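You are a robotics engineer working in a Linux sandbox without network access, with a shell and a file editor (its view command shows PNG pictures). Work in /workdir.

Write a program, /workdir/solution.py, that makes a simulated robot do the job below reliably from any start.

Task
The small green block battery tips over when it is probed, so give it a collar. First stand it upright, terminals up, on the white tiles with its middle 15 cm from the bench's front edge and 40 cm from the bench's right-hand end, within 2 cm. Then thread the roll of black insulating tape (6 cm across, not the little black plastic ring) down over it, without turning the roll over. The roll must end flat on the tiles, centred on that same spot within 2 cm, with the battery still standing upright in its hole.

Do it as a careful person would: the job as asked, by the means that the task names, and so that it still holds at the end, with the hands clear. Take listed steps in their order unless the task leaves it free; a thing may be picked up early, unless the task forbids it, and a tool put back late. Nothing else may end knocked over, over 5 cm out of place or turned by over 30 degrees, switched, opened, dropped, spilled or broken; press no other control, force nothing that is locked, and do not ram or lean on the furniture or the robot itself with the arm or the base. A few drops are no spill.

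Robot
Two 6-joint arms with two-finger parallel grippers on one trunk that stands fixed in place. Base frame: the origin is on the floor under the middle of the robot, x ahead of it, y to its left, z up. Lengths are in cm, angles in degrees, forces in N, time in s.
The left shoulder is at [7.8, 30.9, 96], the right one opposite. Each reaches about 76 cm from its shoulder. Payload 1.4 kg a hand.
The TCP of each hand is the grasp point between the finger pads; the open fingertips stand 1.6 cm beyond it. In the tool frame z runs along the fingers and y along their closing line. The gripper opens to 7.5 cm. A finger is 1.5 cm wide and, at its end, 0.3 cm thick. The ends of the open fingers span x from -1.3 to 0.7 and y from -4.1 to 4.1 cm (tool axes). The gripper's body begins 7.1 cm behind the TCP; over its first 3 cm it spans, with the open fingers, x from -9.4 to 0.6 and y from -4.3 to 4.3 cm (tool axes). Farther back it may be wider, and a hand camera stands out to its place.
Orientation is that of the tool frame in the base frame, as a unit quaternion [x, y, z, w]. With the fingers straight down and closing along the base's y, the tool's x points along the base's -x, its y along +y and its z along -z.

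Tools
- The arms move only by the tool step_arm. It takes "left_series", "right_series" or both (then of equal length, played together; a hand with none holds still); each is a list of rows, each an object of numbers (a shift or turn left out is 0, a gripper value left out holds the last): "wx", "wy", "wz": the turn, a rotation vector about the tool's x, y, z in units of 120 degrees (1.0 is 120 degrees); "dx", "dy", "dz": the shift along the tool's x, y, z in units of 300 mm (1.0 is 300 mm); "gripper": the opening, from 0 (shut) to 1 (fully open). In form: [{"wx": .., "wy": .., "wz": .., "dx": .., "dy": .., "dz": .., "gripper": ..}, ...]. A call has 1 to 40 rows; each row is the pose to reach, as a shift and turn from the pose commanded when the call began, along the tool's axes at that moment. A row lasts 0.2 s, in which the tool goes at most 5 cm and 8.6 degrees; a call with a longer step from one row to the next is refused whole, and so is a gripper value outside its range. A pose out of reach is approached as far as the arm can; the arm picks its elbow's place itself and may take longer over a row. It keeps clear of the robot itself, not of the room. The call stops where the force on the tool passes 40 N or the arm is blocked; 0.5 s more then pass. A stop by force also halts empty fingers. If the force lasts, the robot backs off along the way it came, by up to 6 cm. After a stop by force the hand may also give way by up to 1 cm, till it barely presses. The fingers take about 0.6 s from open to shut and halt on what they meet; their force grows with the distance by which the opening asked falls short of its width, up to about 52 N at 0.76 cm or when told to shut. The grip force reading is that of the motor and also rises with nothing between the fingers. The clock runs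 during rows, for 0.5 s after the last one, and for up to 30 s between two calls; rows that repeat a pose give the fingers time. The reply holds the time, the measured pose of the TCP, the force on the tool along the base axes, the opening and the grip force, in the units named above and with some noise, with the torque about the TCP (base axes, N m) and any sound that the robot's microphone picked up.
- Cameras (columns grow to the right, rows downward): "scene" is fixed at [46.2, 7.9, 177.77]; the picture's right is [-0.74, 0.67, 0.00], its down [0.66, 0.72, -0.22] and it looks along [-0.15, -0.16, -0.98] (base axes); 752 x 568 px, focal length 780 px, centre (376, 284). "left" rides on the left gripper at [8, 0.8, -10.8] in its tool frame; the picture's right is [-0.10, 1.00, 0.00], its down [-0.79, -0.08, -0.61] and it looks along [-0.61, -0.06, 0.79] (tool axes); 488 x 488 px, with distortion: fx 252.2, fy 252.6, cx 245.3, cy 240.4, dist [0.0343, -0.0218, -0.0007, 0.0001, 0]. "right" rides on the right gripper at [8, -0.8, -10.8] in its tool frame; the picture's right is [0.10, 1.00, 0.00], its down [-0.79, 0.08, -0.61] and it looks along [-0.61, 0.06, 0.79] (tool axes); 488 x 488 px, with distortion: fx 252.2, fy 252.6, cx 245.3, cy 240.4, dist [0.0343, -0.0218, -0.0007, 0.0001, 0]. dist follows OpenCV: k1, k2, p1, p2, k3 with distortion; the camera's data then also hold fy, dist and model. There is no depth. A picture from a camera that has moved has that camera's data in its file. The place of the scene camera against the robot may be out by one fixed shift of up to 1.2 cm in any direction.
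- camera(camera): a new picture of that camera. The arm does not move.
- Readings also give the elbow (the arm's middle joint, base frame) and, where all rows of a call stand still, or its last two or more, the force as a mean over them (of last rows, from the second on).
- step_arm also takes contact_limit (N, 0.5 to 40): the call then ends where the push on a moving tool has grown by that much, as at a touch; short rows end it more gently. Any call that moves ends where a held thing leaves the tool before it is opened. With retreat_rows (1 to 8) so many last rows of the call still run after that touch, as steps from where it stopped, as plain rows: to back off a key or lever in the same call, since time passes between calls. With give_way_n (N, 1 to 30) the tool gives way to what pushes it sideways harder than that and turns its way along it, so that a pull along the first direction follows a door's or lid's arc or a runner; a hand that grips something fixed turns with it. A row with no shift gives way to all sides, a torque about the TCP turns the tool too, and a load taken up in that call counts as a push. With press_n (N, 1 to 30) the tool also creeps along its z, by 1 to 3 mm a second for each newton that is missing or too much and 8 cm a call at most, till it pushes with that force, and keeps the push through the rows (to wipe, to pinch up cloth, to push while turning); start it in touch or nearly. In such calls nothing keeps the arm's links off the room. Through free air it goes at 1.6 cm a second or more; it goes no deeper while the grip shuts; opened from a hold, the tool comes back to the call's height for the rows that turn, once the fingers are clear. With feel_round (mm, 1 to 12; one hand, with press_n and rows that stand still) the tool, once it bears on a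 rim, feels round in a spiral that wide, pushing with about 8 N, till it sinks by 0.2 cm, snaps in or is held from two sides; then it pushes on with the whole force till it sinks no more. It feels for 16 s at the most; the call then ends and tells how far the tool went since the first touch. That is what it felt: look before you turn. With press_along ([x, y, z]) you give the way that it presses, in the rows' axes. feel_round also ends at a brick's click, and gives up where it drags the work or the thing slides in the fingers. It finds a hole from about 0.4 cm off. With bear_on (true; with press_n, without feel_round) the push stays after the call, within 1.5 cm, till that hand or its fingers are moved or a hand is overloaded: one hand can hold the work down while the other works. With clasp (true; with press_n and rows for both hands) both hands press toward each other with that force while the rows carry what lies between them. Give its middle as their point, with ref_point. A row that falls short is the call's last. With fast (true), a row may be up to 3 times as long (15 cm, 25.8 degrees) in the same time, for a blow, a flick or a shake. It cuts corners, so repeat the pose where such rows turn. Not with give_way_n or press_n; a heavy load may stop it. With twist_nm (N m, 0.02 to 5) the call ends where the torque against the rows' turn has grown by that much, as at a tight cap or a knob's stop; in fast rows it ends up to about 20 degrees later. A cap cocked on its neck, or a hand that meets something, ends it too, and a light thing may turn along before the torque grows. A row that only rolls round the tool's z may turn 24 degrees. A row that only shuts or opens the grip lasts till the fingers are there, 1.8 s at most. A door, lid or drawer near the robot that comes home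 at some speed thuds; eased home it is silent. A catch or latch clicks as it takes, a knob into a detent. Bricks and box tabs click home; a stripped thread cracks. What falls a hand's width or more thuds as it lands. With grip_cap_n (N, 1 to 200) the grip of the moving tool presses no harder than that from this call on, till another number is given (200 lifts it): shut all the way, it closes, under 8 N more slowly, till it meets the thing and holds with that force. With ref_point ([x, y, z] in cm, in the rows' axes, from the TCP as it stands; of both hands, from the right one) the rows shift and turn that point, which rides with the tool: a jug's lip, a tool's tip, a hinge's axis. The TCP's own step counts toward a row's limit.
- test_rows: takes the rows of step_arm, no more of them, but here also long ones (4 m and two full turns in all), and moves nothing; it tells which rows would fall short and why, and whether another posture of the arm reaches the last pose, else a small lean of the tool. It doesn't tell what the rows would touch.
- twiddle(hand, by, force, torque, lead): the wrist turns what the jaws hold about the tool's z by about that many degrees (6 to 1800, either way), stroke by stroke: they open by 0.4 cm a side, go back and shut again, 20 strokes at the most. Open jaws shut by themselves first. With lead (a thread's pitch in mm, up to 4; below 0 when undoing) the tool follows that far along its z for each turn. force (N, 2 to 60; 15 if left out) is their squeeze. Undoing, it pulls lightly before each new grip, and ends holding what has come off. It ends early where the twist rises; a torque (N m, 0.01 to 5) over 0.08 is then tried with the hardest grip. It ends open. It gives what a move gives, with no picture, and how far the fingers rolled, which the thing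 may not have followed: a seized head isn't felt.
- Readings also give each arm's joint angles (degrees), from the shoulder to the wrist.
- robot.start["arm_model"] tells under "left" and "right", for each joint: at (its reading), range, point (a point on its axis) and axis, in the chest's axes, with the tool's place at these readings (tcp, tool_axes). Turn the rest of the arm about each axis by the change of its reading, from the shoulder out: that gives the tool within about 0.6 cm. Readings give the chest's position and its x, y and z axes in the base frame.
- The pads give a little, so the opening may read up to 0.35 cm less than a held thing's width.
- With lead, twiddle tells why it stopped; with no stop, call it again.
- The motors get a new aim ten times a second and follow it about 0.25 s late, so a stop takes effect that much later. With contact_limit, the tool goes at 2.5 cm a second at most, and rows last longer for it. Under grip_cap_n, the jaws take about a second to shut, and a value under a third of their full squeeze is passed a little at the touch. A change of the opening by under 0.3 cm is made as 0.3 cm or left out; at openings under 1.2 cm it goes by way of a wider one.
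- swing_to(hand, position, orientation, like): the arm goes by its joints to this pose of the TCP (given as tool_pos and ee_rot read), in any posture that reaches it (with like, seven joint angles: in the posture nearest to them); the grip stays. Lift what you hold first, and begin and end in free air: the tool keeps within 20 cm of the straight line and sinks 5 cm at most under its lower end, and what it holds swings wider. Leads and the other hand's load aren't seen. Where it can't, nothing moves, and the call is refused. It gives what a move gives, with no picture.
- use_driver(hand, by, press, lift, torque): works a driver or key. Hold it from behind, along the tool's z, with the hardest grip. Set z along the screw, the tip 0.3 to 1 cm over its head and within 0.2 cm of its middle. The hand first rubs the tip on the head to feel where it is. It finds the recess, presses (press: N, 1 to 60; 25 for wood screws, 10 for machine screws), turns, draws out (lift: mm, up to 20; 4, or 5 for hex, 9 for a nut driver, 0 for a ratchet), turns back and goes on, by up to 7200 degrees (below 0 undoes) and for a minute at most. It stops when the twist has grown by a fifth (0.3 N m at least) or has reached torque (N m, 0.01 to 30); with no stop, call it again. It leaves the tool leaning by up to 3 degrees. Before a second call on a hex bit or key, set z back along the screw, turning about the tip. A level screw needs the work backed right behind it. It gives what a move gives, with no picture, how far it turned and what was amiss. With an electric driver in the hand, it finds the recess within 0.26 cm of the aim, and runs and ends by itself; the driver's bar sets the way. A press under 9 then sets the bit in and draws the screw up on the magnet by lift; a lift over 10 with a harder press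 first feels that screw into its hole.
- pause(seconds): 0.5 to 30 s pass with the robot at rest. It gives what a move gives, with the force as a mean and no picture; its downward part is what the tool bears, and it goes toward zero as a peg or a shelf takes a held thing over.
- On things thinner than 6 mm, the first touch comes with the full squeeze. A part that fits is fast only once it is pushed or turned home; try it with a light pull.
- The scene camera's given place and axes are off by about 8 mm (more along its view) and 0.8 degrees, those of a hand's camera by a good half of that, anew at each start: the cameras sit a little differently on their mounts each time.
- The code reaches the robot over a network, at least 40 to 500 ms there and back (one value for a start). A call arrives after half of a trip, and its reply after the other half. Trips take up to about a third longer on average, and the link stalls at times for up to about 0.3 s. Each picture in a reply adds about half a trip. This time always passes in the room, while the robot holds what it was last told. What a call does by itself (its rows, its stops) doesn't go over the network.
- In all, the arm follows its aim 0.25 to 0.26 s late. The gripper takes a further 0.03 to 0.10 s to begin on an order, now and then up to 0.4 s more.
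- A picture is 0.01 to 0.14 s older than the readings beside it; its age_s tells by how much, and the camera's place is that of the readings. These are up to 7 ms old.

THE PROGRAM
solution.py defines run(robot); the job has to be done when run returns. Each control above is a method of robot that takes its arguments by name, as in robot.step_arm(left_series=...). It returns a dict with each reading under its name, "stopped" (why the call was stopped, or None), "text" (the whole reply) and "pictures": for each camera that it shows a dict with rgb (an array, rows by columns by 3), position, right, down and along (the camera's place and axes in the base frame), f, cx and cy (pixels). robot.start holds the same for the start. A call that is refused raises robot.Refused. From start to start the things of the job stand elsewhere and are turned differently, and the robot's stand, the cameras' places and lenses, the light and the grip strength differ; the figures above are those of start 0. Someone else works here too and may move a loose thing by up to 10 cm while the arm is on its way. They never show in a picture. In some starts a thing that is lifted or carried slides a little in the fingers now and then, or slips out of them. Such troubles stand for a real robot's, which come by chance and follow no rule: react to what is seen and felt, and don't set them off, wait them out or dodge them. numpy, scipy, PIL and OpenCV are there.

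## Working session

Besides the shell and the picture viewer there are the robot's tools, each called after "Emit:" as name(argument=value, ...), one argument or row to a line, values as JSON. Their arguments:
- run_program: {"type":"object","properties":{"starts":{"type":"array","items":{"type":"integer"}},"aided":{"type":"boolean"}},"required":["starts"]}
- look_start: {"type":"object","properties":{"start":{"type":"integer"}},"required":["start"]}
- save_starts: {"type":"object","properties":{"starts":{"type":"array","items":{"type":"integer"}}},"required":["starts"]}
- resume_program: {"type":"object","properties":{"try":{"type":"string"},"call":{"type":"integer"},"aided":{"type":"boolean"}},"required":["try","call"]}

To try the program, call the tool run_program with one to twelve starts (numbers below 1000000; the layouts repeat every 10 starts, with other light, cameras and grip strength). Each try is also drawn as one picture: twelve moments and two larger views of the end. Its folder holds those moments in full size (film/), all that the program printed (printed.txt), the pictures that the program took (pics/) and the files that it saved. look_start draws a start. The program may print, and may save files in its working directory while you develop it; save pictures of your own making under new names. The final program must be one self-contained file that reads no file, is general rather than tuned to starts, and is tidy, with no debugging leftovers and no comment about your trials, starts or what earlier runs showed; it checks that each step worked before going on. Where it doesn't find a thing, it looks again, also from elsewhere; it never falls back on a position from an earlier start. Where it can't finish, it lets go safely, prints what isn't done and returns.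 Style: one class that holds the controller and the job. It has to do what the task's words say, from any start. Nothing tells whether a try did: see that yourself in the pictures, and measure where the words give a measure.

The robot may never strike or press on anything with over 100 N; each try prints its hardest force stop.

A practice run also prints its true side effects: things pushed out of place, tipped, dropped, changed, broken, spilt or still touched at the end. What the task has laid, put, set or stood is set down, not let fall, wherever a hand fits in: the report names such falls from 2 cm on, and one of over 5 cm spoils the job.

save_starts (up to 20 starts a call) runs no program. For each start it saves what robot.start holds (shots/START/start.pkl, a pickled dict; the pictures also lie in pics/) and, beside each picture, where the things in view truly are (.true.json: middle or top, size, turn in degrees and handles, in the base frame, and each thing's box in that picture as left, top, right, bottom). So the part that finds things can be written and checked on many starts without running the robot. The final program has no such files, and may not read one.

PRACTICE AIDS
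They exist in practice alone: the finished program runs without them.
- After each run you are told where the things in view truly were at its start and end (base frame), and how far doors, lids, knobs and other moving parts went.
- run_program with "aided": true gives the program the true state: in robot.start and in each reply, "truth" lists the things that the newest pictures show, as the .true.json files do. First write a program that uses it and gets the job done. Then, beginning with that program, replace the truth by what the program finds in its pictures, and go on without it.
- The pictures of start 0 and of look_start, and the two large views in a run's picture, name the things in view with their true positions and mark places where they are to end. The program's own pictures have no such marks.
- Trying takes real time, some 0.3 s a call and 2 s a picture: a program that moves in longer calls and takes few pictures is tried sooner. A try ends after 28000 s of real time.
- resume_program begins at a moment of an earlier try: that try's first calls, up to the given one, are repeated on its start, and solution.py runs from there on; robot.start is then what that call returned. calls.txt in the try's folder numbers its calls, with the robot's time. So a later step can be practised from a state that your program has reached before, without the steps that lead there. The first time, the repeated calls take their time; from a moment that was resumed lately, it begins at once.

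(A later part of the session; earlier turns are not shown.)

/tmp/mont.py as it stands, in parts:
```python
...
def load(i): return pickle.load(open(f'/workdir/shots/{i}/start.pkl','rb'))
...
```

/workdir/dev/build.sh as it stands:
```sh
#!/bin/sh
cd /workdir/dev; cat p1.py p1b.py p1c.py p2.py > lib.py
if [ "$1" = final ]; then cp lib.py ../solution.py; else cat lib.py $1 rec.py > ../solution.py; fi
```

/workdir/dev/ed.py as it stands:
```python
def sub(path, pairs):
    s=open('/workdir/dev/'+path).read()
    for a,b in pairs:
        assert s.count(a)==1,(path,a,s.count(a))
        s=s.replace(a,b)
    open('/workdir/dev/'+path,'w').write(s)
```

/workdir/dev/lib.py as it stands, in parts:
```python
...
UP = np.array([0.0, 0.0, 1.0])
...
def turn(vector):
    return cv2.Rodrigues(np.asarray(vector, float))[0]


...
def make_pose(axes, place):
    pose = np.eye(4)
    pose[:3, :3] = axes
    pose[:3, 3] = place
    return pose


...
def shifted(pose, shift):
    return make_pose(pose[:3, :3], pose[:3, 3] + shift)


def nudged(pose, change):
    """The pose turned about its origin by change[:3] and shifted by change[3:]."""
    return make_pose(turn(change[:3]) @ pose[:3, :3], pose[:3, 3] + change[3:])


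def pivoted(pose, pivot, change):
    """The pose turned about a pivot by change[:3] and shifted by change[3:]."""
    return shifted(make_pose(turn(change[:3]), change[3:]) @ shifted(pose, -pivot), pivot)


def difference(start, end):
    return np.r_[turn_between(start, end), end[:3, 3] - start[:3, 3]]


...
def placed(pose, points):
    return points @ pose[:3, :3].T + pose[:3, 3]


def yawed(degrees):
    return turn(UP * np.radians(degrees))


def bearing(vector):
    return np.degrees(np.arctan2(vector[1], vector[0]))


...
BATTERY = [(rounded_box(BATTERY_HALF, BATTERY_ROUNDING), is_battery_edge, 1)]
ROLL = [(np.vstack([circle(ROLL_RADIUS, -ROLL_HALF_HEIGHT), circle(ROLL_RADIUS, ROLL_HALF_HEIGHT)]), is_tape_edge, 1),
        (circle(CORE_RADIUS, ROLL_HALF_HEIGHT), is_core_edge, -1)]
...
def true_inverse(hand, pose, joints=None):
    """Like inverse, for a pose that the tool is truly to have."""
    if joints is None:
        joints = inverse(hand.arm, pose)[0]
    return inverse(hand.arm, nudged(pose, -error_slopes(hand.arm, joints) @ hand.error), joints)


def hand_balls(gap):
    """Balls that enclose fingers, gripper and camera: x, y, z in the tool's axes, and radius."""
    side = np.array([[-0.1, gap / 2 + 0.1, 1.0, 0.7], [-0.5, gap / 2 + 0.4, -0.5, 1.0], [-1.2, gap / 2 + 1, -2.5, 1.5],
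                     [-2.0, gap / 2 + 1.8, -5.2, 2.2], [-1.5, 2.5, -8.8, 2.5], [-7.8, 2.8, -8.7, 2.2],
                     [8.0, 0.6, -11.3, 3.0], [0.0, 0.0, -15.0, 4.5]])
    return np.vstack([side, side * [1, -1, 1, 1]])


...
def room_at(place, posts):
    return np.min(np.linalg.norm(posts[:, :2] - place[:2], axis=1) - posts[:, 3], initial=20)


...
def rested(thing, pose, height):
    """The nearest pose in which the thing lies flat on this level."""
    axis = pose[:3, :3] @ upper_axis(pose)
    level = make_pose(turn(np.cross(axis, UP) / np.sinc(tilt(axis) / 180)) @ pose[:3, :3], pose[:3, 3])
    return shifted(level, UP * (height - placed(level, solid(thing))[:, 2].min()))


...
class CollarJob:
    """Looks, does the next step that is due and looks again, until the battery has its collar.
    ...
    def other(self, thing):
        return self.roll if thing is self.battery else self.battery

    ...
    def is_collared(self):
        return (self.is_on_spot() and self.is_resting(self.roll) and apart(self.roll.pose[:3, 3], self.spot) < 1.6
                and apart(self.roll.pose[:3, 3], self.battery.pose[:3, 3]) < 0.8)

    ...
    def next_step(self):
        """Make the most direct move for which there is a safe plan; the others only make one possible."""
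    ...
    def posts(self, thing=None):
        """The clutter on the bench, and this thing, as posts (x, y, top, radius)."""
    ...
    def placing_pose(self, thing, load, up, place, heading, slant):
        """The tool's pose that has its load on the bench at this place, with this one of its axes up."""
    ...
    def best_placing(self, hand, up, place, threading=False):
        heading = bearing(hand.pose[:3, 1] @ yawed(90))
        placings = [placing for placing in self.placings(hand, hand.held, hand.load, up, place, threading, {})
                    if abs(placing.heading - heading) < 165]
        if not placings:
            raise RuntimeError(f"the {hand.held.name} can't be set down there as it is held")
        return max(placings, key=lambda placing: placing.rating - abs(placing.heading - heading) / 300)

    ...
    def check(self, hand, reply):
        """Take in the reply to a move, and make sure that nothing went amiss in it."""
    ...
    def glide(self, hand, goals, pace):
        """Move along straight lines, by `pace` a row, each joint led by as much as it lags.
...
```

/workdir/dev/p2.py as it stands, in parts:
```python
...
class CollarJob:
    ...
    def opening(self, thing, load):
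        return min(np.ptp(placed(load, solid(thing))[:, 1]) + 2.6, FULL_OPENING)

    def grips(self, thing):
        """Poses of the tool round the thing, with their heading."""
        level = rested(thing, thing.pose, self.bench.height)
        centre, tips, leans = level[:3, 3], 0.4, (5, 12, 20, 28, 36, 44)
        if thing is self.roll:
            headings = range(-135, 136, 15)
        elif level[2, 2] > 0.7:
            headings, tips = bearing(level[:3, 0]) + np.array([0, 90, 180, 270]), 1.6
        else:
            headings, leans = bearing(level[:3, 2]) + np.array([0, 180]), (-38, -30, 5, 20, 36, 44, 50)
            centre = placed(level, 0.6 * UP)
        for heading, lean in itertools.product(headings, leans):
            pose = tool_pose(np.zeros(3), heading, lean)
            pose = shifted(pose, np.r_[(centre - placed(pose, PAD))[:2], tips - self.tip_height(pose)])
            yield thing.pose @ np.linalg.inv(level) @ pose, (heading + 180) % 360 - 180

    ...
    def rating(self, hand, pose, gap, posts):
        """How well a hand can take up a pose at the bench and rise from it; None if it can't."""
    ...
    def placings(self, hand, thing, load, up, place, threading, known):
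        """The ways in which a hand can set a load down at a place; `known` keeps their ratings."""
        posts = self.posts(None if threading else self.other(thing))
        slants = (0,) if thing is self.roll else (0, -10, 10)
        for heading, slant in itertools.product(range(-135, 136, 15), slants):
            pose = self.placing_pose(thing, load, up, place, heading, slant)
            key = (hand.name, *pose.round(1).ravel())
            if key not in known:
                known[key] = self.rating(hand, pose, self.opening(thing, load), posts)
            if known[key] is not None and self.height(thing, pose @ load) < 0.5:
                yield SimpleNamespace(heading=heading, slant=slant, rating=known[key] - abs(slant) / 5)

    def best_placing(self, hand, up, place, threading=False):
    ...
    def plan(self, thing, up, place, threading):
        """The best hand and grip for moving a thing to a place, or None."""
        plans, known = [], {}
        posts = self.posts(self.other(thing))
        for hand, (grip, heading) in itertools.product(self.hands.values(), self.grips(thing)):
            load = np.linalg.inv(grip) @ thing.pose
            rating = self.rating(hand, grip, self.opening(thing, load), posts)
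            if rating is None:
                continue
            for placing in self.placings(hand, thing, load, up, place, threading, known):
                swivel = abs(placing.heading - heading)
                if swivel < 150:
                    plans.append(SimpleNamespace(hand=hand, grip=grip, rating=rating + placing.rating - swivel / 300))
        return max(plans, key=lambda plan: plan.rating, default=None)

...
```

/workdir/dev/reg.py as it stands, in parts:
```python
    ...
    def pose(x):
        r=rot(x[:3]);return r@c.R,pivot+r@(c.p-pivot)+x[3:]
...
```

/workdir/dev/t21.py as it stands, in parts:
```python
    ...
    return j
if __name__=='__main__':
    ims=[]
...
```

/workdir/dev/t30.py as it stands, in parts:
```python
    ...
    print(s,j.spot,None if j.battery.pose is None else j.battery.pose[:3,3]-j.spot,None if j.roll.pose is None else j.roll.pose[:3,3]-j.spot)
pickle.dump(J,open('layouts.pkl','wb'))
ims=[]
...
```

View /workdir/dev/m_a.png

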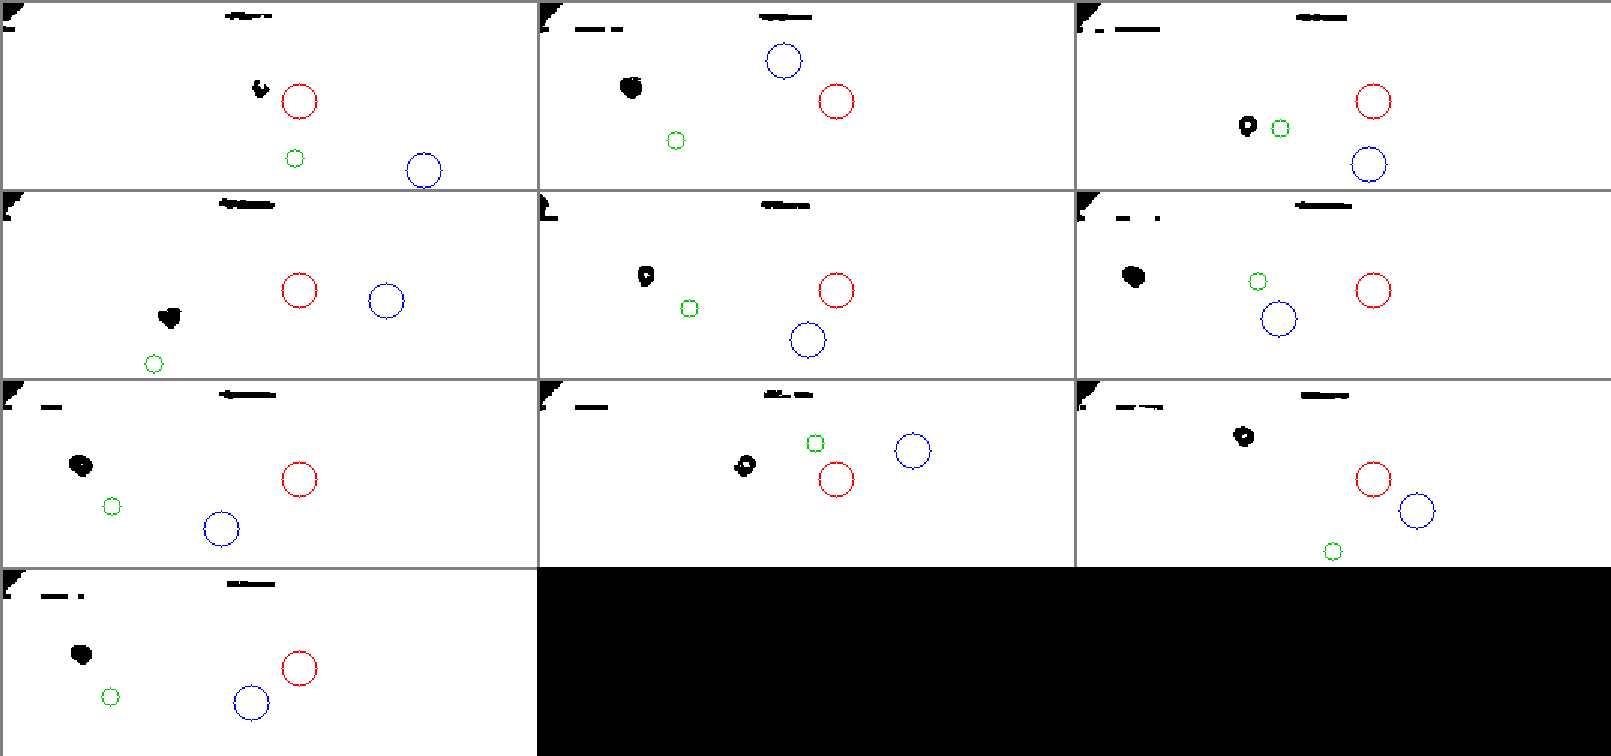

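```bash
cd /workdir/dev; cat > t34.py <<'EOF'
# kinematic rehearsal: t34.py mode count
from lib import *
import pickle,sys,copy,time
from collections import Counter
np.set_printoptions(precision=1,suppress=True,linewidth=200)
J=pickle.load(open('layouts.pkl','rb'))
def job(s):
    d=copy.deepcopy(J[s]);j=CollarJob.__new__(CollarJob)
    j.hands,j.bench,j.spot,j.cells,j.clutter=d['hands'],d['bench'],d['spot'],d['cells'],d['clutter']
    j.battery=SimpleNamespace(name='battery',parts=BATTERY,pose=d['b'],last=None,evidence=1);j.roll=SimpleNamespace(name='roll',parts=ROLL,pose=d['r'],last=None)
    j.story=[]
    def pick(hand,thing,grip):
        hand.pose=grip;hand.held=thing;hand.load=np.linalg.inv(grip)@thing.pose;thing.pose=None
        j.story.append(f"{hand.name[0]}{thing.name[0].upper()}{desc(grip)}")
    def put(hand,up,place,*a):
        p=j.best_placing(hand,up,place,*a);hand.pose=j.placing_pose(hand.held,hand.load,up,place,p.heading,p.slant)
        hand.held.pose=rested(hand.held,hand.pose@hand.load,j.bench.height);hand.held=None;j.story[-1]+='>'+desc(hand.pose)+str((place-j.spot)[:2])
    j.pick=pick;j.put=put;j.thread=lambda h:put(h,UP,j.battery.pose[:3,3],True)
    return j
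def desc(p):
    h=bearing(p[:3,1]@yawed(90));z=p[:3,2]@yawed(h);return f"({h:.0f},{np.degrees(np.arctan2(z[0],-z[2])):.0f})"
def rehearse(j,n=6):
    for k in range(n):
        if j.is_collared(): return 'ok',k
        try: j.next_step()
        except RuntimeError as e: return str(e)[:25],k
    return 'loop',n
if __name__=='__main__':
    mode,N=sys.argv[1],int(sys.argv[2]);rng=np.random.default_rng(int(sys.argv[3]) if len(sys.argv)>3 else 0);C=Counter()
    for n in range(N):
        s=n%10;j=job(s);posts=j.posts()
        while 1:
            a=rng.uniform(0,360);sh=yawed(a)[:,0]*rng.uniform(6,10)
            if mode=='roll':
                j.battery.pose=rested(j.battery,make_pose(yawed(rng.uniform(0,180)),j.spot),j.bench.height);t=j.roll;P=shifted(J[s]['r'],sh);r=3.6
            elif mode=='bat': t=j.battery;P=shifted(J[s]['b'],sh);r=2.1
            else:
                t=j.battery;u=rng.choice([0,1,1,rng.uniform()]);way=turn([np.pi/2,0,0]) if rng.uniform()<.6 else turn([0,np.pi/2,0])
                if mode=='flip': way=turn([np.pi,0,0])
                P=rested(t,make_pose(yawed(a)@way,J[s]['b'][:3,3]*(1-u)+u*j.spot+yawed(a)@way@UP*3),j.bench.height);r=3
            if room_at(P[:3,3],j.posts(j.other(t)))>r and P[0,3]>j.bench.corner[0]+r-.5: break
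        t.pose=P;t0=time.time();res=rehearse(j);C[res]+=1
        if res[0]!='ok' or len(sys.argv)>4: print(s,P[:3,3],(P[:3,3]-j.spot)[:2],'z->%.0f'%bearing(P[:3,2]),res,j.story,'%.0fs'%(time.time()-t0),flush=True)
    print(C)
EOF
(timeout 550 python3 t34.py roll 100 > o1.txt; timeout 300 python3 t34.py bat 50 >> o1.txt) & timeout 550 python3 t34.py lie 30 0 v > o2.txt; wait; cat o1.txt o2.txt | cut -c1-260
```

```text
Still running in the background as job /tmp/bash_jobs.1000/b9c1b9c4d537 (pid 3962).
```

```bash
cd /workdir/dev; cat o1.txt o2.txt | cut -c1-260; cat /tmp/bash_jobs.1000/b9c1b9c4d537/stderr | tail; python3 -c "
import pickle;from lib import *
h=pickle.load(open('layouts.pkl','rb'))[0]['hands']['left'];print(np.degrees(h.arm.limits),h.arm.points,h.arm.axes,h.arm.tool,np.degrees(h.arm.at))"
```

```text
Counter({('ok', 1): 100})
0 [43.5 -0.1 80.8] [-11.2  -1.3] z->-131 ('ok', 3) ['rB(49,44)>(-75,-46)[-9.  -1.2]', 'lB(-75,28)>(-30,28)[0. 0.]', 'rR(30,28)>(30,28)[0. 0.]'] 22s
1 [41.6 20.5 80.4] [-8.  24.3] z->-121 ('ok', 3) ['rB(59,44)>(-60,-46)[-9.   3.8]', 'rB(30,20)>(30,20)[0. 0.]', 'lR(-30,28)>(-30,28)[0. 0.]'] 21s
2 [ 43.6 -12.   80.4] [-1.2 -2.8] z->-113 ('ok', 3) ['rB(67,44)>(-60,-46)[-9.  11.2]', 'rB(30,20)>(30,20)[0. 0.]', 'rR(30,20)>(30,20)[0. 0.]'] 17s
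3 [50.2  4.6 80.4] [-4.6  3.7] z->173 ('ok', 3) ['lB(-7,44)>(75,-46)[-9.  -0.9]', 'lB(-15,28)>(-15,28)[0. 0.]', 'rR(30,36)>(30,36)[0. 0.]'] 21s
4 [51.1 18.4 80.8] [-3.7 27.5] z->108 ('ok', 3) ['lB(-72,44)>(75,-46)[-9.  15.1]', 'rB(75,28)>(60,28)[0. 0.]', 'rR(30,28)>(30,28)[0. 0.]'] 18s
5 [50.1 -5.4 80.1] [0.2 3.8] z->-97 ('ok', 3) ['rB(83,44)>(-75,-46)[-9.   7.2]', 'rB(15,20)>(15,20)[0. 0.]', 'rR(30,28)>(30,28)[0. 0.]'] 21s
6 [52.2 -6.6 80.4] [ 2.3 -2. ] z->-41 ('loop', 6) ['lB(-41,36)>(-45,36)[-9.   2.6]', 'lB(-45,20)>(-45,20)[-9.   2.6]', 'lB(-45,20)>(-45,20)[-9.   2.6]', 'lB(-45,20)>(-45,20)[-9.   2.6]', 'lB(-45,20)>(-45,20)[-9.   2.6]', 'lB(-45,20)>(-45,20)[-9.   2.6]'] 33s
7 [50.   3.3 80.6] [0.3 3. ] z->85 ('ok', 3) ['lB(85,-30)>(-30,50)[-9.  -0.3]', 'lB(-30,20)>(-30,20)[0. 0.]', 'rR(30,28)>(30,28)[0. 0.]'] 16s
8 [47.4 -3.  80.6] [2.7 1.3] z->26 ('loop', 6) ['rB(26,20)>(30,20)[-9.   4.3]', 'rB(30,20)>(30,20)[-9.   4.3]', 'rB(30,20)>(30,20)[-9.   4.3]', 'rB(30,20)>(30,20)[-9.   4.3]', 'rB(30,20)>(30,20)[-9.   4.3]', 'rB(30,20)>(30,20)[-9.   4.3]'] 32s
9 [47.4 30.6 80.8] [-2.3 29.7] z->-40 ('loop', 6) ['lB(-40,20)>(-45,20)[-9.  -0.9]', 'lB(-45,20)>(-45,20)[-9.  -0.9]', 'lB(-45,20)>(-45,20)[-9.  -0.9]', 'lB(-45,20)>(-45,20)[-9.  -0.9]', 'lB(-45,20)>(-45,20)[-9.  -0.9]', 'lB(-45,20)>(-45,20)[-9.  -0.9]'] 29s
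0 [42.5  1.5 80.4] [-12.2   0.3] z->-167 ('ok', 3) ['rB(13,44)>(-75,-46)[-9.  -1.2]', 'lB(-75,28)>(-30,28)[0. 0.]', 'rR(30,28)>(30,28)[0. 0.]'] 15s
1 [48.6 12.5 80.4] [-1.  16.3] z->31 ('loop', 6) ['lB(31,20)>(30,20)[-9.   3.8]', 'rB(30,20)>(30,20)[-9.   3.8]', 'rB(30,20)>(30,20)[-9.   3.8]', 'rB(30,20)>(30,20)[-9.   3.8]', 'rB(30,20)>(30,20)[-9.   3.8]', 'rB(30,20)>(30,20)[-9.   3.8]'] 31s
2 [42.3  0.5 80.4] [-2.5  9.7] z->-71 ('ok', 3) ['rB(-71,-38)>(45,52)[-9.  11.2]', 'rB(45,20)>(45,20)[0. 0.]', 'rR(30,20)>(30,20)[0. 0.]'] 13s
3 [48.2  7.4 80.8] [-6.6  6.5] z->-151 ('ok', 3) ['lB(29,44)>(75,-46)[-9.  -0.9]', 'lB(-15,28)>(-15,28)[0. 0.]', 'rR(30,36)>(30,36)[0. 0.]'] 16s
4 [50.  17.7 80.8] [-4.8 26.8] z->131 ('ok', 3) ['lB(-49,44)>(75,-46)[-9.  15.1]', 'rB(75,28)>(60,28)[0. 0.]', 'rR(30,28)>(30,28)[0. 0.]'] 14s
5 [52.9 -9.3 80.6] [ 3.  -0.1] z->-2 ('loop', 6) ['rB(-2,20)>(0,20)[-9.   7.2]', 'lB(0,20)>(0,20)[-9.   7.2]', 'lB(0,20)>(0,20)[-9.   7.2]', 'lB(0,20)>(0,20)[-9.   7.2]', 'lB(0,20)>(0,20)[-9.   7.2]', 'lB(0,20)>(0,20)[-9.   7.2]'] 18s
6 [42.5 26.9 80.8] [-7.4 31.5] z->179 ('ok', 3) ['lB(-1,44)>(60,-36)[-9.   2.6]', 'rB(60,20)>(60,20)[0. 0.]', 'rR(45,20)>(45,20)[0. 0.]'] 13s
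7 [49.  -2.6 81.1] [-0.7 -2.9] z->-104 ('ok', 3) ['rB(76,44)>(-75,-46)[-9.  -0.3]', 'lB(-75,20)>(-75,20)[0. 0.]', 'rR(30,28)>(30,28)[0. 0.]'] 11s
8 [35.5  1.3 81.1] [-9.2  5.6] z->-26 ('loop', 6) ['lB(-26,20)>(-30,20)[-9.   4.3]', 'lB(-30,20)>(-30,20)[-9.   4.3]', 'lB(-30,20)>(-30,20)[-9.   4.3]', 'lB(-30,20)>(-30,20)[-9.   4.3]', 'lB(-30,20)>(-30,20)[-9.   4.3]', 'lB(-30,20)>(-30,20)[-9.   4.3]'] 25s
9 [52.5  1.  80.8] [2.8 0.1] z->-15 ('loop', 6) ['lB(-15,36)>(-30,36)[-9.  -0.9]', 'lB(-30,20)>(-30,20)[-9.  -0.9]', 'lB(-30,20)>(-30,20)[-9.  -0.9]', 'lB(-30,20)>(-30,20)[-9.  -0.9]', 'lB(-30,20)>(-30,20)[-9.  -0.9]', 'lB(-30,20)>(-30,20)[-9.  -0.9]'] 22s
0 [48.9 -0.7 80.8] [-5.8 -1.9] z->-64 ('ok', 4) ['lB(-64,36)>(-60,36)[-9.  -1.2]', 'rB(-60,-38)>(30,52)[-9.  -1.2]', 'lB(-60,28)>(-30,28)[0. 0.]', 'rR(30,28)>(30,28)[0. 0.]'] 17s
1 [45.7 14.2 80.8] [-3.9 18. ] z->96 ('ok', 3) ['lB(-84,44)>(60,-46)[-9.   3.8]', 'rB(60,20)>(60,20)[0. 0.]', 'lR(-30,28)>(-30,28)[0. 0.]'] 12s
2 [47.7 -8.4 80.8] [2.9 0.8] z->15 ('loop', 6) ['rB(15,20)>(15,20)[-9.  11.2]', 'rB(15,20)>(15,20)[-9.  11.2]', 'rB(15,20)>(15,20)[-9.  11.2]', 'rB(15,20)>(15,20)[-9.  11.2]', 'rB(15,20)>(15,20)[-9.  11.2]', 'rB(15,20)>(15,20)[-9.  11.2]'] 18s
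3 [45.7 25.5 80.8] [-9.1 24.6] z->6 ('loop', 6) ['lB(6,20)>(0,20)[-9.  -0.9]', 'lB(0,20)>(0,20)[-9.  -0.9]', 'lB(0,20)>(0,20)[-9.  -0.9]', 'lB(0,20)>(0,20)[-9.  -0.9]', 'lB(0,20)>(0,20)[-9.  -0.9]', 'lB(0,20)>(0,20)[-9.  -0.9]'] 19s
4 [ 56.  -11.8  80.4] [ 1.2 -2.7] z->-66 ('loop', 6) ['rR(45,20)>(45,20)[-9.   9.1]', 'rR(45,20)>(45,20)[-9.   9.1]', 'rR(45,20)>(45,20)[-9.   9.1]', 'rR(45,20)>(45,20)[-9.   9.1]', 'rR(45,20)>(45,20)[-9.   9.1]', 'rR(45,20)>(45,20)[-9.   9.1]'] 20s
5 [ 49.3 -12.1  80.1] [-0.6 -2.9] z->-102 ('ok', 3) ['rB(78,44)>(-75,-46)[-9.   7.2]', 'rB(15,20)>(15,20)[0. 0.]', 'rR(30,28)>(30,28)[0. 0.]'] 15s
6 [44.1 20.6 80.4] [-5.8 25.2] z->-130 ('ok', 3) ['rB(50,44)>(-75,-46)[-9.   2.6]', 'rB(15,20)>(15,20)[0. 0.]', 'rR(45,20)>(45,20)[0. 0.]'] 13s
7 [48.7  3.1 80.6] [-1.   2.8] z->109 ('ok', 3) ['lB(-71,44)>(60,-46)[-9.  -0.3]', 'lB(-30,20)>(-30,20)[0. 0.]', 'rR(30,28)>(30,28)[0. 0.]'] 11s
8 [46.3 -1.7 80.6] [1.6 2.6] z->59 ('ok', 4) ['rB(59,20)>(60,20)[-9.   4.3]', 'lB(60,-38)>(-45,52)[-9.   4.3]', 'lB(-45,20)>(-45,20)[0. 0.]', 'rR(30,20)>(30,20)[0. 0.]'] 10s
[[-148.  173.]
 [ -88.  118.]
 [  20.  175.]
 [ -88.   88.]
 [   2.  178.]
 [-118.  118.]] [[  6.    30.    91.92]
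 [  7.78  30.92  96.01]
 [  9.95  32.04 122.3 ]
 [ 32.3   43.62 123.93]
 [ 35.84  45.46 116.55]
 [ 32.33  43.68 113.  ]] [[ 0.00000000e+00  0.00000000e+00 -1.00000000e+00]
 [-4.60007726e-01  8.87914913e-01  0.00000000e+00]
 [-4.60007726e-01  8.87914913e-01  0.00000000e+00]
 [-4.60007726e-01  8.87914913e-01  0.00000000e+00]
 [ 8.87902908e-01  4.60001507e-01  5.20001703e-03]
 [-5.00022374e-04 -1.05004699e-02  9.99944744e-01]] [[-9.99996495e-01 -2.60260271e-03  4.86344835e-04  2.79400000e+01]
 [-2.59735239e-03  9.99941489e-01  1.05010844e-02  4.38100000e+01]
 [-5.13646529e-04  1.04997844e-02 -9.99944744e-01  9.99000000e+01]
 [ 0.00000000e+00  0.00000000e+00  0.00000000e+00  1.00000000e+00]] [-27.39   5.32  94.72  79.65  90.52 -27.24]
```

```bash
cd /workdir/dev; python3 - <<'EOF'
from ed import sub
sub('p2.py',[
("""        elif level[2, 2] > 0.7:
            headings, tips""","""        elif abs(level[2, 2]) > 0.7:
            headings, tips"""),
("""            headings, leans = bearing(level[:3, 2]) + np.array([0, 180]), (-38, -30, 5, 20, 36, 44, 50)
""","""            headings, leans = bearing(level[:3, 2]) + np.array([0, 90, 180, 270]), (-38, -30, 5, 20, 36, 44, 50)
"""),
("""                yield SimpleNamespace(heading=heading, slant=slant, rating=known[key] - abs(slant) / 5)
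""","""                outward = (pose @ load)[0, 2]    # a lying battery is best stood up with its terminals towards the robot
                yield SimpleNamespace(heading=heading, slant=slant, rating=known[key] - abs(slant) / 5 - 2 * outward)
"""),
("""            rating = self.rating(hand, grip, self.opening(thing, load), posts)
            if rating is None:
                continue
""","""            rating = self.rating(hand, grip, self.opening(thing, load), posts)
            if rating is None or abs(load[1, :3] @ up) > 0.5:
                continue
"""),
])
EOF
./build.sh dbg.py; (timeout 560 python3 t34.py lie 30 1 v > o1.txt) & timeout 560 python3 t34.py lie 30 0 v > o2.txt; wait; cat o1.txt o2.txt | grep -v "'ok', 3" | cut -c1-220
```

```text
2 [45.8 -1.4 80.8] [1.  7.8] z->10 ('ok', 4) ['lB(-80,20)>(45,20)[-9.  11.2]', 'lB(-45,44)>(60,-36)[-9.  11.2]', 'rB(60,20)>(60,20)[0. 0.]', 'rR(30,20)>(30,20)[0. 0.]'] 28s
3 [57.6  1.9 80.4] [2.8 1. ] z->19 ('ok', 4) ['lB(-71,44)>(30,44)[-9.  -0.9]', 'lB(-60,44)>(75,-46)[-9.  -0.9]', 'lB(-15,28)>(-15,28)[0. 0.]', 'rR(30,36)>(30,36)[0. 0.]'] 33s
4 [54.9 14.6 80.4] [ 0.1 23.7] z->-17 ('ok', 5) ['lB(-17,20)>(-105,20)[-9.  15.1]', 'lB(-15,20)>(-75,20)[-9.  15.1]', 'lB(15,44)>(75,-46)[-9.  15.1]', 'rB(75,28)>(60,28)[0. 0.]', 'rR(30,28)>(30,28)[0. 0.]'] 35s
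6 [52.9 -4.1 80.4] [3.  0.5] z->10 ('ok', 4) ['lB(-80,36)>(30,36)[-9.   2.6]', 'lB(-60,44)>(60,-36)[-9.   2.6]', 'rB(60,20)>(60,20)[0. 0.]', 'rR(45,20)>(45,20)[0. 0.]'] 20s
8 [47.6 -3.6 81.1] [2.9 0.7] z->14 ('ok', 4) ['rB(14,20)>(135,20)[-9.   4.3]', 'lB(-45,44)>(60,-46)[-9.   4.3]', 'lB(-30,20)>(-30,20)[0. 0.]', 'rR(30,20)>(30,20)[0. 0.]'] 24s
9 [46.9 30.1 80.8] [-2.8 29.2] z->-53 ('ok', 4) ['lB(37,20)>(-75,20)[-9.  -0.9]', 'rB(15,44)>(-75,-46)[-9.  -0.9]', 'lB(-75,20)>(-60,20)[0. 0.]', 'lR(-30,20)>(-30,20)[ 0. -0.]'] 29s
3 [54.2 -2.  80.8] [-0.6 -2.9] z->-101 ('ok', 4) ['lB(-11,36)>(-75,36)[-9.  -0.9]', 'lB(15,44)>(75,-46)[-9.  -0.9]', 'lB(-15,28)>(-15,28)[0. 0.]', 'rR(30,36)>(30,36)[0. 0.]'] 26s
5 [52.9 -3.  80.6] [3.  6.2] z->-38 ('ok', 4) ['rB(52,36)>(-30,36)[-9.   7.2]', 'rB(60,44)>(-75,-46)[-9.   7.2]', 'rB(15,20)>(15,20)[0. 0.]', 'rR(30,28)>(30,28)[0. 0.]'] 15s
6 [48.2 25.4 80.8] [-1.7 30. ] z->-29 ('ok', 4) ['lB(61,20)>(-75,20)[-9.   2.6]', 'rB(15,44)>(-75,-46)[-9.   2.6]', 'rB(15,20)>(15,20)[0. 0.]', 'rR(45,20)>(45,20)[0. 0.]'] 16s
7 [57.6  3.  80.6] [7.9 2.7] z->-2 ('ok', 4) ['lB(-2,36)>(-120,36)[-9.  -0.3]', 'rB(60,44)>(-75,-46)[-9.  -0.3]', 'lB(-75,20)>(-75,20)[0. 0.]', 'rR(30,28)>(30,28)[0. 0.]'] 14s
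5 [48.9 11.7 80.6] [-1.  20.9] z->152 ('ok', 4) ['lB(-118,20)>(-90,20)[-9.   7.2]', 'rB(0,44)>(-75,-46)[-9.   7.2]', 'rB(15,20)>(15,20)[0. 0.]', 'rR(30,28)>(30,28)[0. 0.]'] 20s
6 [52.2 -6.6 80.4] [ 2.3 -2. ] z->-41 ('ok', 4) ['rB(49,20)>(-30,20)[-9.   2.6]', 'rB(60,44)>(-75,-46)[-9.   2.6]', 'rB(15,20)>(15,20)[0. 0.]', 'rR(45,20)>(45,20)[0. 0.]'] 16s
8 [47.4 -3.  80.6] [2.7 1.3] z->26 ('ok', 4) ['lB(-64,20)>(45,20)[-9.   4.3]', 'lB(-45,44)>(60,-46)[-9.   4.3]', 'lB(-30,20)>(-30,20)[0. 0.]', 'rR(30,20)>(30,20)[0. 0.]'] 20s
9 [47.4 30.6 80.8] [-2.3 29.7] z->-40 ('ok', 4) ['lB(50,20)>(-75,20)[-9.  -0.9]', 'rB(15,44)>(-75,-46)[-9.  -0.9]', 'lB(-75,20)>(-60,20)[0. 0.]', 'lR(-30,20)>(-30,20)[0. 0.]'] 32s
1 [48.6 12.5 80.4] [-1.  16.3] z->31 ('ok', 4) ['lB(-59,20)>(45,20)[-9.   3.8]', 'lB(-45,44)>(60,-46)[-9.   3.8]', 'rB(60,20)>(60,20)[0. 0.]', 'lR(-30,28)>(-30,28)[0. 0.]'] 35s
5 [52.9 -9.3 80.6] [ 3.  -0.1] z->-2 ('ok', 4) ['rB(-2,20)>(105,20)[-9.   7.2]', 'lB(-75,44)>(60,-36)[-9.   7.2]', 'rB(60,20)>(60,20)[0. 0.]', 'rR(30,28)>(30,28)[0. 0.]'] 23s
8 [35.5  1.3 81.1] [-9.2  5.6] z->-26 ('ok', 4) ['lB(-26,20)>(-135,20)[-9.   4.3]', 'lB(-135,-38)>(-45,52)[-9.   4.3]', 'lB(-45,20)>(-45,20)[0. 0.]', 'rR(30,20)>(30,20)[0. 0.]'] 31s
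9 [52.5  1.  80.8] [2.8 0.1] z->-15 ('ok', 4) ['rB(75,36)>(-30,36)[-9.  -0.9]', 'rB(60,44)>(-75,-46)[-9.  -0.9]', 'lB(-75,20)>(-60,20)[0. 0.]', 'lR(-30,20)>(-30,20)[0. 0.]'] 23s
0 [48.9 -0.7 80.8] [-5.8 -1.9] z->-64 ('ok', 4) ['rB(26,20)>(-30,20)[-9.  -1.2]', 'rB(60,44)>(-75,-46)[-9.  -1.2]', 'lB(-75,28)>(-30,28)[0. 0.]', 'rR(30,28)>(30,28)[0. 0.]'] 42s
2 [47.7 -8.4 80.8] [2.9 0.8] z->15 ('ok', 4) ['rB(15,20)>(120,20)[-9.  11.2]', 'lB(-60,44)>(60,-36)[-9.  11.2]', 'rB(60,20)>(60,20)[0. 0.]', 'rR(30,20)>(30,20)[0. 0.]'] 31s
3 [45.7 25.5 80.8] [-9.1 24.6] z->6 ('ok', 5) ['lB(6,20)>(-90,20)[-9.  -0.9]', 'lB(0,20)>(-75,20)[-9.  -0.9]', 'lB(15,44)>(75,-46)[-9.  -0.9]', 'lB(-15,28)>(-15,28)[0. 0.]', 'rR(30,36)>(30,36)[0. 0.]'] 49s
```

```bash
cd /workdir/dev; cat > mis.py <<'EOF'


# ---- practice only: staged mishaps ----
import os as _os
MODE = 'XXX'
_state = {'done': False}
def _rng(j):
    return np.random.default_rng(int(abs(np.sum(j.robot.start['left_tool_pos']) * 1000 + np.sum(j.robot.start['right_contact_force']) * 7919)))
def _raw(j, hand, gap, n=4):
    return j.robot.step_arm(**{f"{hand.name}_series": [{"gripper": gap / 7.5}] * n})
_carry = CollarJob.carry
def _bad_carry(self, hand, goal):
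    rng = _rng(self)
    if not _state['done'] and MODE == 'dropB' and hand.held is self.battery:
        _state['done'] = True
        _carry(self, hand, nudged(hand.pose, difference(hand.pose, goal) * rng.choice([0.3, 0.7, 1.0])))
        for k in range(10):
            a = rng.uniform(0, 360)
            g = shifted(pivoted(hand.pose, (hand.pose @ hand.load)[:3, 3], np.r_[yawed(a)[:, 0] * np.radians(33), 0, 0, 0]), UP * 1.0)
            if true_inverse(hand, g, hand.joints)[1] > 3 and (placed(g, hand_balls(7.5)[:, :3])[:, 2] - hand_balls(7.5)[:, 3]).min() > self.bench.height + 0.5: break
        back = shifted(hand.pose, UP * 3)
        self.glide(hand, [g], 1.0)
        print('staged: battery let fall, axis', round(a))
        _raw(self, hand, 7.5, 6)
        held, hand.held = hand.held, None
        self.glide(hand, [back], 1.0)
        hand.held = held
        self.check(hand, _raw(self, hand, 0))
    if not _state['done'] and MODE == 'dropR' and hand.held is self.roll:
        _state['done'] = True
        d, a = rng.choice([0.5, 0.8, 1.2, 1.8, 2.5, 3.2]), rng.uniform(0, 360)
        _carry(self, hand, shifted(goal, yawed(a)[:, 0] * d))
        print('staged: roll let fall, off by', d, round(a))
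        _raw(self, hand, 7.5, 6)
        held, hand.held = hand.held, None
        self.glide(hand, [shifted(hand.pose, UP * 2.5)], 1.0)
        hand.held = held
        self.check(hand, _raw(self, hand, 0))
    _carry(self, hand, goal)
CollarJob.carry = _bad_carry
EOF
cat > mis.sh <<'EOF'
#!/bin/sh
cd /workdir/dev; (cat dbg.py; sed "s/XXX/$1/" mis.py) > mis_tmp.py; ./build.sh mis_tmp.py
EOF
chmod +x mis.sh; ./mis.sh dropB
```

```text
(no output)
```

Emit:
run_program(
  starts=[300,301,302,303,304,307],
  aided=true,
)

```text
start 300: the program ran to its end; ended at 229 s after 102 calls; force stops 0; side effects: none; picture: runs/010_start300/film.png
truly, at the start (base frame, cm): green block battery middle [45.4, 1.9, 82.0], turned 59.0 degrees; tiled bench top [83.8, 35.5, 79.6], turned -90.0 degrees; insulating tape middle [43.2, -19.6, 80.5], turned -95.0 degrees; black plastic ring middle [56.6, 7.4, 80.0], turned -90.0 degrees; black test probe middle [68.3, 10.1, 80.2], turned 91.0 degrees
truly, at the end (base frame, cm): green block battery middle [54.6, 1.1, 82.0], turned 165.0 degrees; tiled bench top [83.8, 35.5, 79.6], turned -90.0 degrees; insulating tape middle [54.5, 1.0, 80.5], turned -95.0 degrees
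truly, parts that move: multimeter range dial turns from -120 (shut) to 80 (open) degrees: 0 at the start, 0 to 0 on the way, 0 at the end; multimeter zero knob turns from -90 (shut) to 90 (open) degrees: -60 at the start, -60 to -60 on the way, -60 at the end
staged: battery let fall, axis 205
Setback: the battery has slipped out of the fingers.
Done: the battery stands on its spot, with the roll flat around it.

start 301: the program ran to its end; ended at 368 s after 162 calls; force stops 0; side effects: none; picture: runs/010_start301/film.png
truly, at the start (base frame, cm): green block battery middle [43.3, 22.8, 82.0], turned -79.0 degrees; insulating tape middle [56.6, 4.9, 80.5], turned 99.0 degrees; black plastic ring middle [51.6, 29.6, 80.0], turned -90.0 degrees; black test probe middle [63.3, 5.1, 80.2], turned 91.0 degrees; red test probe middle [66.9, 3.6, 80.2], turned 87.0 degrees
truly, at the end (base frame, cm): green block battery middle [49.7, -4.1, 82.0], turned 31.0 degrees; tiled bench top [78.8, 30.5, 79.6], turned -90.0 degrees; insulating tape middle [49.6, -4.1, 80.5], turned 99.0 degrees; black plastic ring middle [51.6, 29.6, 80.0], turned -90.0 degrees; black test lead middle [63.8, -25.8, 79.9]; blue test lead middle [66.5, -26.3, 79.9]
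truly, parts that move: multimeter range dial turns from -120 (shut) to 80 (open) degrees: 0 at the start, 0 to 0 on the way, 0 at the end; multimeter zero knob turns from -90 (shut) to 90 (open) degrees: -60 at the start, -60 to -60 on the way, -60 at the end
staged: battery let fall, axis 140
Setback: the battery has slipped out of the fingers.
Setback: the battery is no longer as it was.
Setback: the battery is no longer as it was.
Setback: the battery is no longer as it was.
Setback: the battery is no longer as it was.
Done: the battery stands on its spot, with the roll flat around it.

start 302: the program ran to its end; ended at 246 s after 102 calls; force stops 0; side effects: none; picture: runs/010_start302/film.png
truly, at the start (base frame, cm): green block battery middle [40.5, 6.6, 82.0], turned -177.0 degrees; insulating tape middle [34.3, -8.2, 80.5], turned -59.0 degrees; black plastic ring middle [40.4, 12.0, 80.0], turned -90.0 degrees; black test probe middle [58.3, 0.1, 80.2], turned 91.0 degrees; black test lead middle [58.8, -30.8, 79.9]; red test probe middle [61.9, -1.4, 80.2], turned 87.0 degrees; blue test lead middle [61.5, -31.3, 79.9]
truly, at the end (base frame, cm): green block battery middle [44.5, -9.4, 82.0], turned -135.0 degrees; tiled bench top [73.8, 25.5, 79.6], turned -90.0 degrees; insulating tape middle [44.5, -9.4, 80.5], turned -55.0 degrees; black plastic ring middle [40.4, 12.0, 80.0], turned -90.0 degrees; black test lead middle [58.8, -30.8, 79.9]; blue test lead middle [61.5, -31.3, 79.9]; soldering iron cord middle [62.3, 45.3, 80.5]; blue rag middle [67.9, 43.0, 81.0], its own corners [[71.0, 49.2, 79.7], [79.5, 37.4, 81.7], [69.2, 40.5, 83.4], [57.6, 53.6, 80.0]], 27% lying open
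truly, parts that move: multimeter range dial turns from -120 (shut) to 80 (open) degrees: 0 at the start, 0 to 0 on the way, 0 at the end; multimeter zero knob turns from -90 (shut) to 90 (open) degrees: -60 at the start, -60 to -60 on the way, -60 at the end
staged: battery let fall, axis 323
Setback: the battery has slipped out of the fingers.
Done: the battery stands on its spot, with the roll flat around it.

start 303: the program ran to its end; ended at 292 s after 126 calls; force stops 0; side effects: none; picture: runs/010_start303/film.png
truly, at the start (base frame, cm): green block battery middle [42.6, 25.2, 82.0], turned -49.0 degrees; insulating tape middle [53.0, -13.5, 80.5], turned 96.0 degrees; black plastic ring middle [49.8, 22.0, 80.0], turned -90.0 degrees
truly, at the end (base frame, cm): green block battery middle [54.7, 0.9, 82.0], turned -105.0 degrees; tiled bench top [83.8, 35.5, 79.6], turned -90.0 degrees; insulating tape middle [54.7, 0.9, 80.5], turned 96.0 degrees; black plastic ring middle [49.8, 22.0, 80.0], turned -90.0 degrees
truly, parts that move: multimeter range dial turns from -120 (shut) to 80 (open) degrees: 0 at the start, 0 to 0 on the way, 0 at the end; multimeter zero knob turns from -90 (shut) to 90 (open) degrees: -60 at the start, -60 to -60 on the way, -60 at the end; desoldering pump plunger slides from 0 (shut) to 85 (open) mm: -0 at the start, -0 to -0 on the way, -0 at the end
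staged: battery let fall, axis 57
Setback: the battery has slipped out of the fingers.
Done: the battery stands on its spot, with the roll flat around it.

start 304: the program ran to its end; ended at 477 s after 202 calls; force stops 0; side effects: none; picture: runs/010_start304/film.png
truly, at the start (base frame, cm): green block battery middle [51.9, 15.5, 82.0], turned -53.0 degrees; insulating tape middle [46.6, -4.1, 80.5], turned -75.0 degrees; black plastic ring middle [56.6, 22.6, 80.0], turned -90.0 degrees
truly, at the end (base frame, cm): green block battery middle [54.7, -9.2, 82.0], turned 59.0 degrees; tiled bench top [83.8, 25.5, 79.6], turned -90.0 degrees; insulating tape middle [54.7, -9.2, 80.5], turned -75.0 degrees; black plastic ring middle [56.6, 22.6, 80.0], turned -90.0 degrees
truly, parts that move: multimeter range dial turns from -120 (shut) to 80 (open) degrees: 0 at the start, 0 to 0 on the way, 0 at the end
staged: battery let fall, axis 332
Setback: the battery has slipped out of the fingers.
Setback: the roll of tape is no longer as it was.
Setback: the battery has slipped out of the fingers.
Setback: the battery slid in the fingers as it was lifted.
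Setback: the battery is no longer as it was.
Done: the battery stands on its spot, with the roll flat around it.

start 307: the program ran to its end; ended at 271 s after 123 calls; force stops 0; side effects: none; picture: runs/010_start307/film.png
truly, at the start (base frame, cm): green block battery middle [56.0, 4.5, 82.0], turned 17.0 degrees; tiled bench top [78.8, 35.5, 79.6], turned -90.0 degrees; insulating tape middle [54.6, -11.6, 80.5], turned 153.0 degrees; black plastic ring middle [51.6, 16.0, 80.0], turned -90.0 degrees; black test lead middle [63.8, -20.8, 79.9]; blue test lead middle [66.5, -21.3, 79.9]; black test probe middle [63.3, 10.1, 80.2], turned 91.0 degrees; red test probe middle [66.9, 8.6, 80.2], turned 87.0 degrees
truly, at the end (base frame, cm): green block battery middle [49.6, 1.0, 82.0], turned 150.0 degrees; insulating tape middle [49.7, 1.0, 80.5], turned 152.0 degrees; black plastic ring middle [51.6, 16.0, 80.0], turned -90.0 degrees; black test lead middle [63.8, -20.8, 79.9]
truly, parts that move: multimeter range dial turns from -120 (shut) to 80 (open) degrees: 0 at the start, 0 to 0 on the way, 0 at the end; multimeter zero knob turns from -90 (shut) to 90 (open) degrees: -60 at the start, -60 to -60 on the way, -60 at the end; desoldering pump plunger slides from 0 (shut) to 85 (open) mm: -0 at the start, -0 to -0 on the way, -0 at the end
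staged: battery let fall, axis 160
Setback: the battery has slipped out of the fingers.
Setback: the roll of tape is no longer as it was.
Setback: the roll of tape is no longer as it was.
Done: the battery stands on its spot, with the roll flat around it.
```

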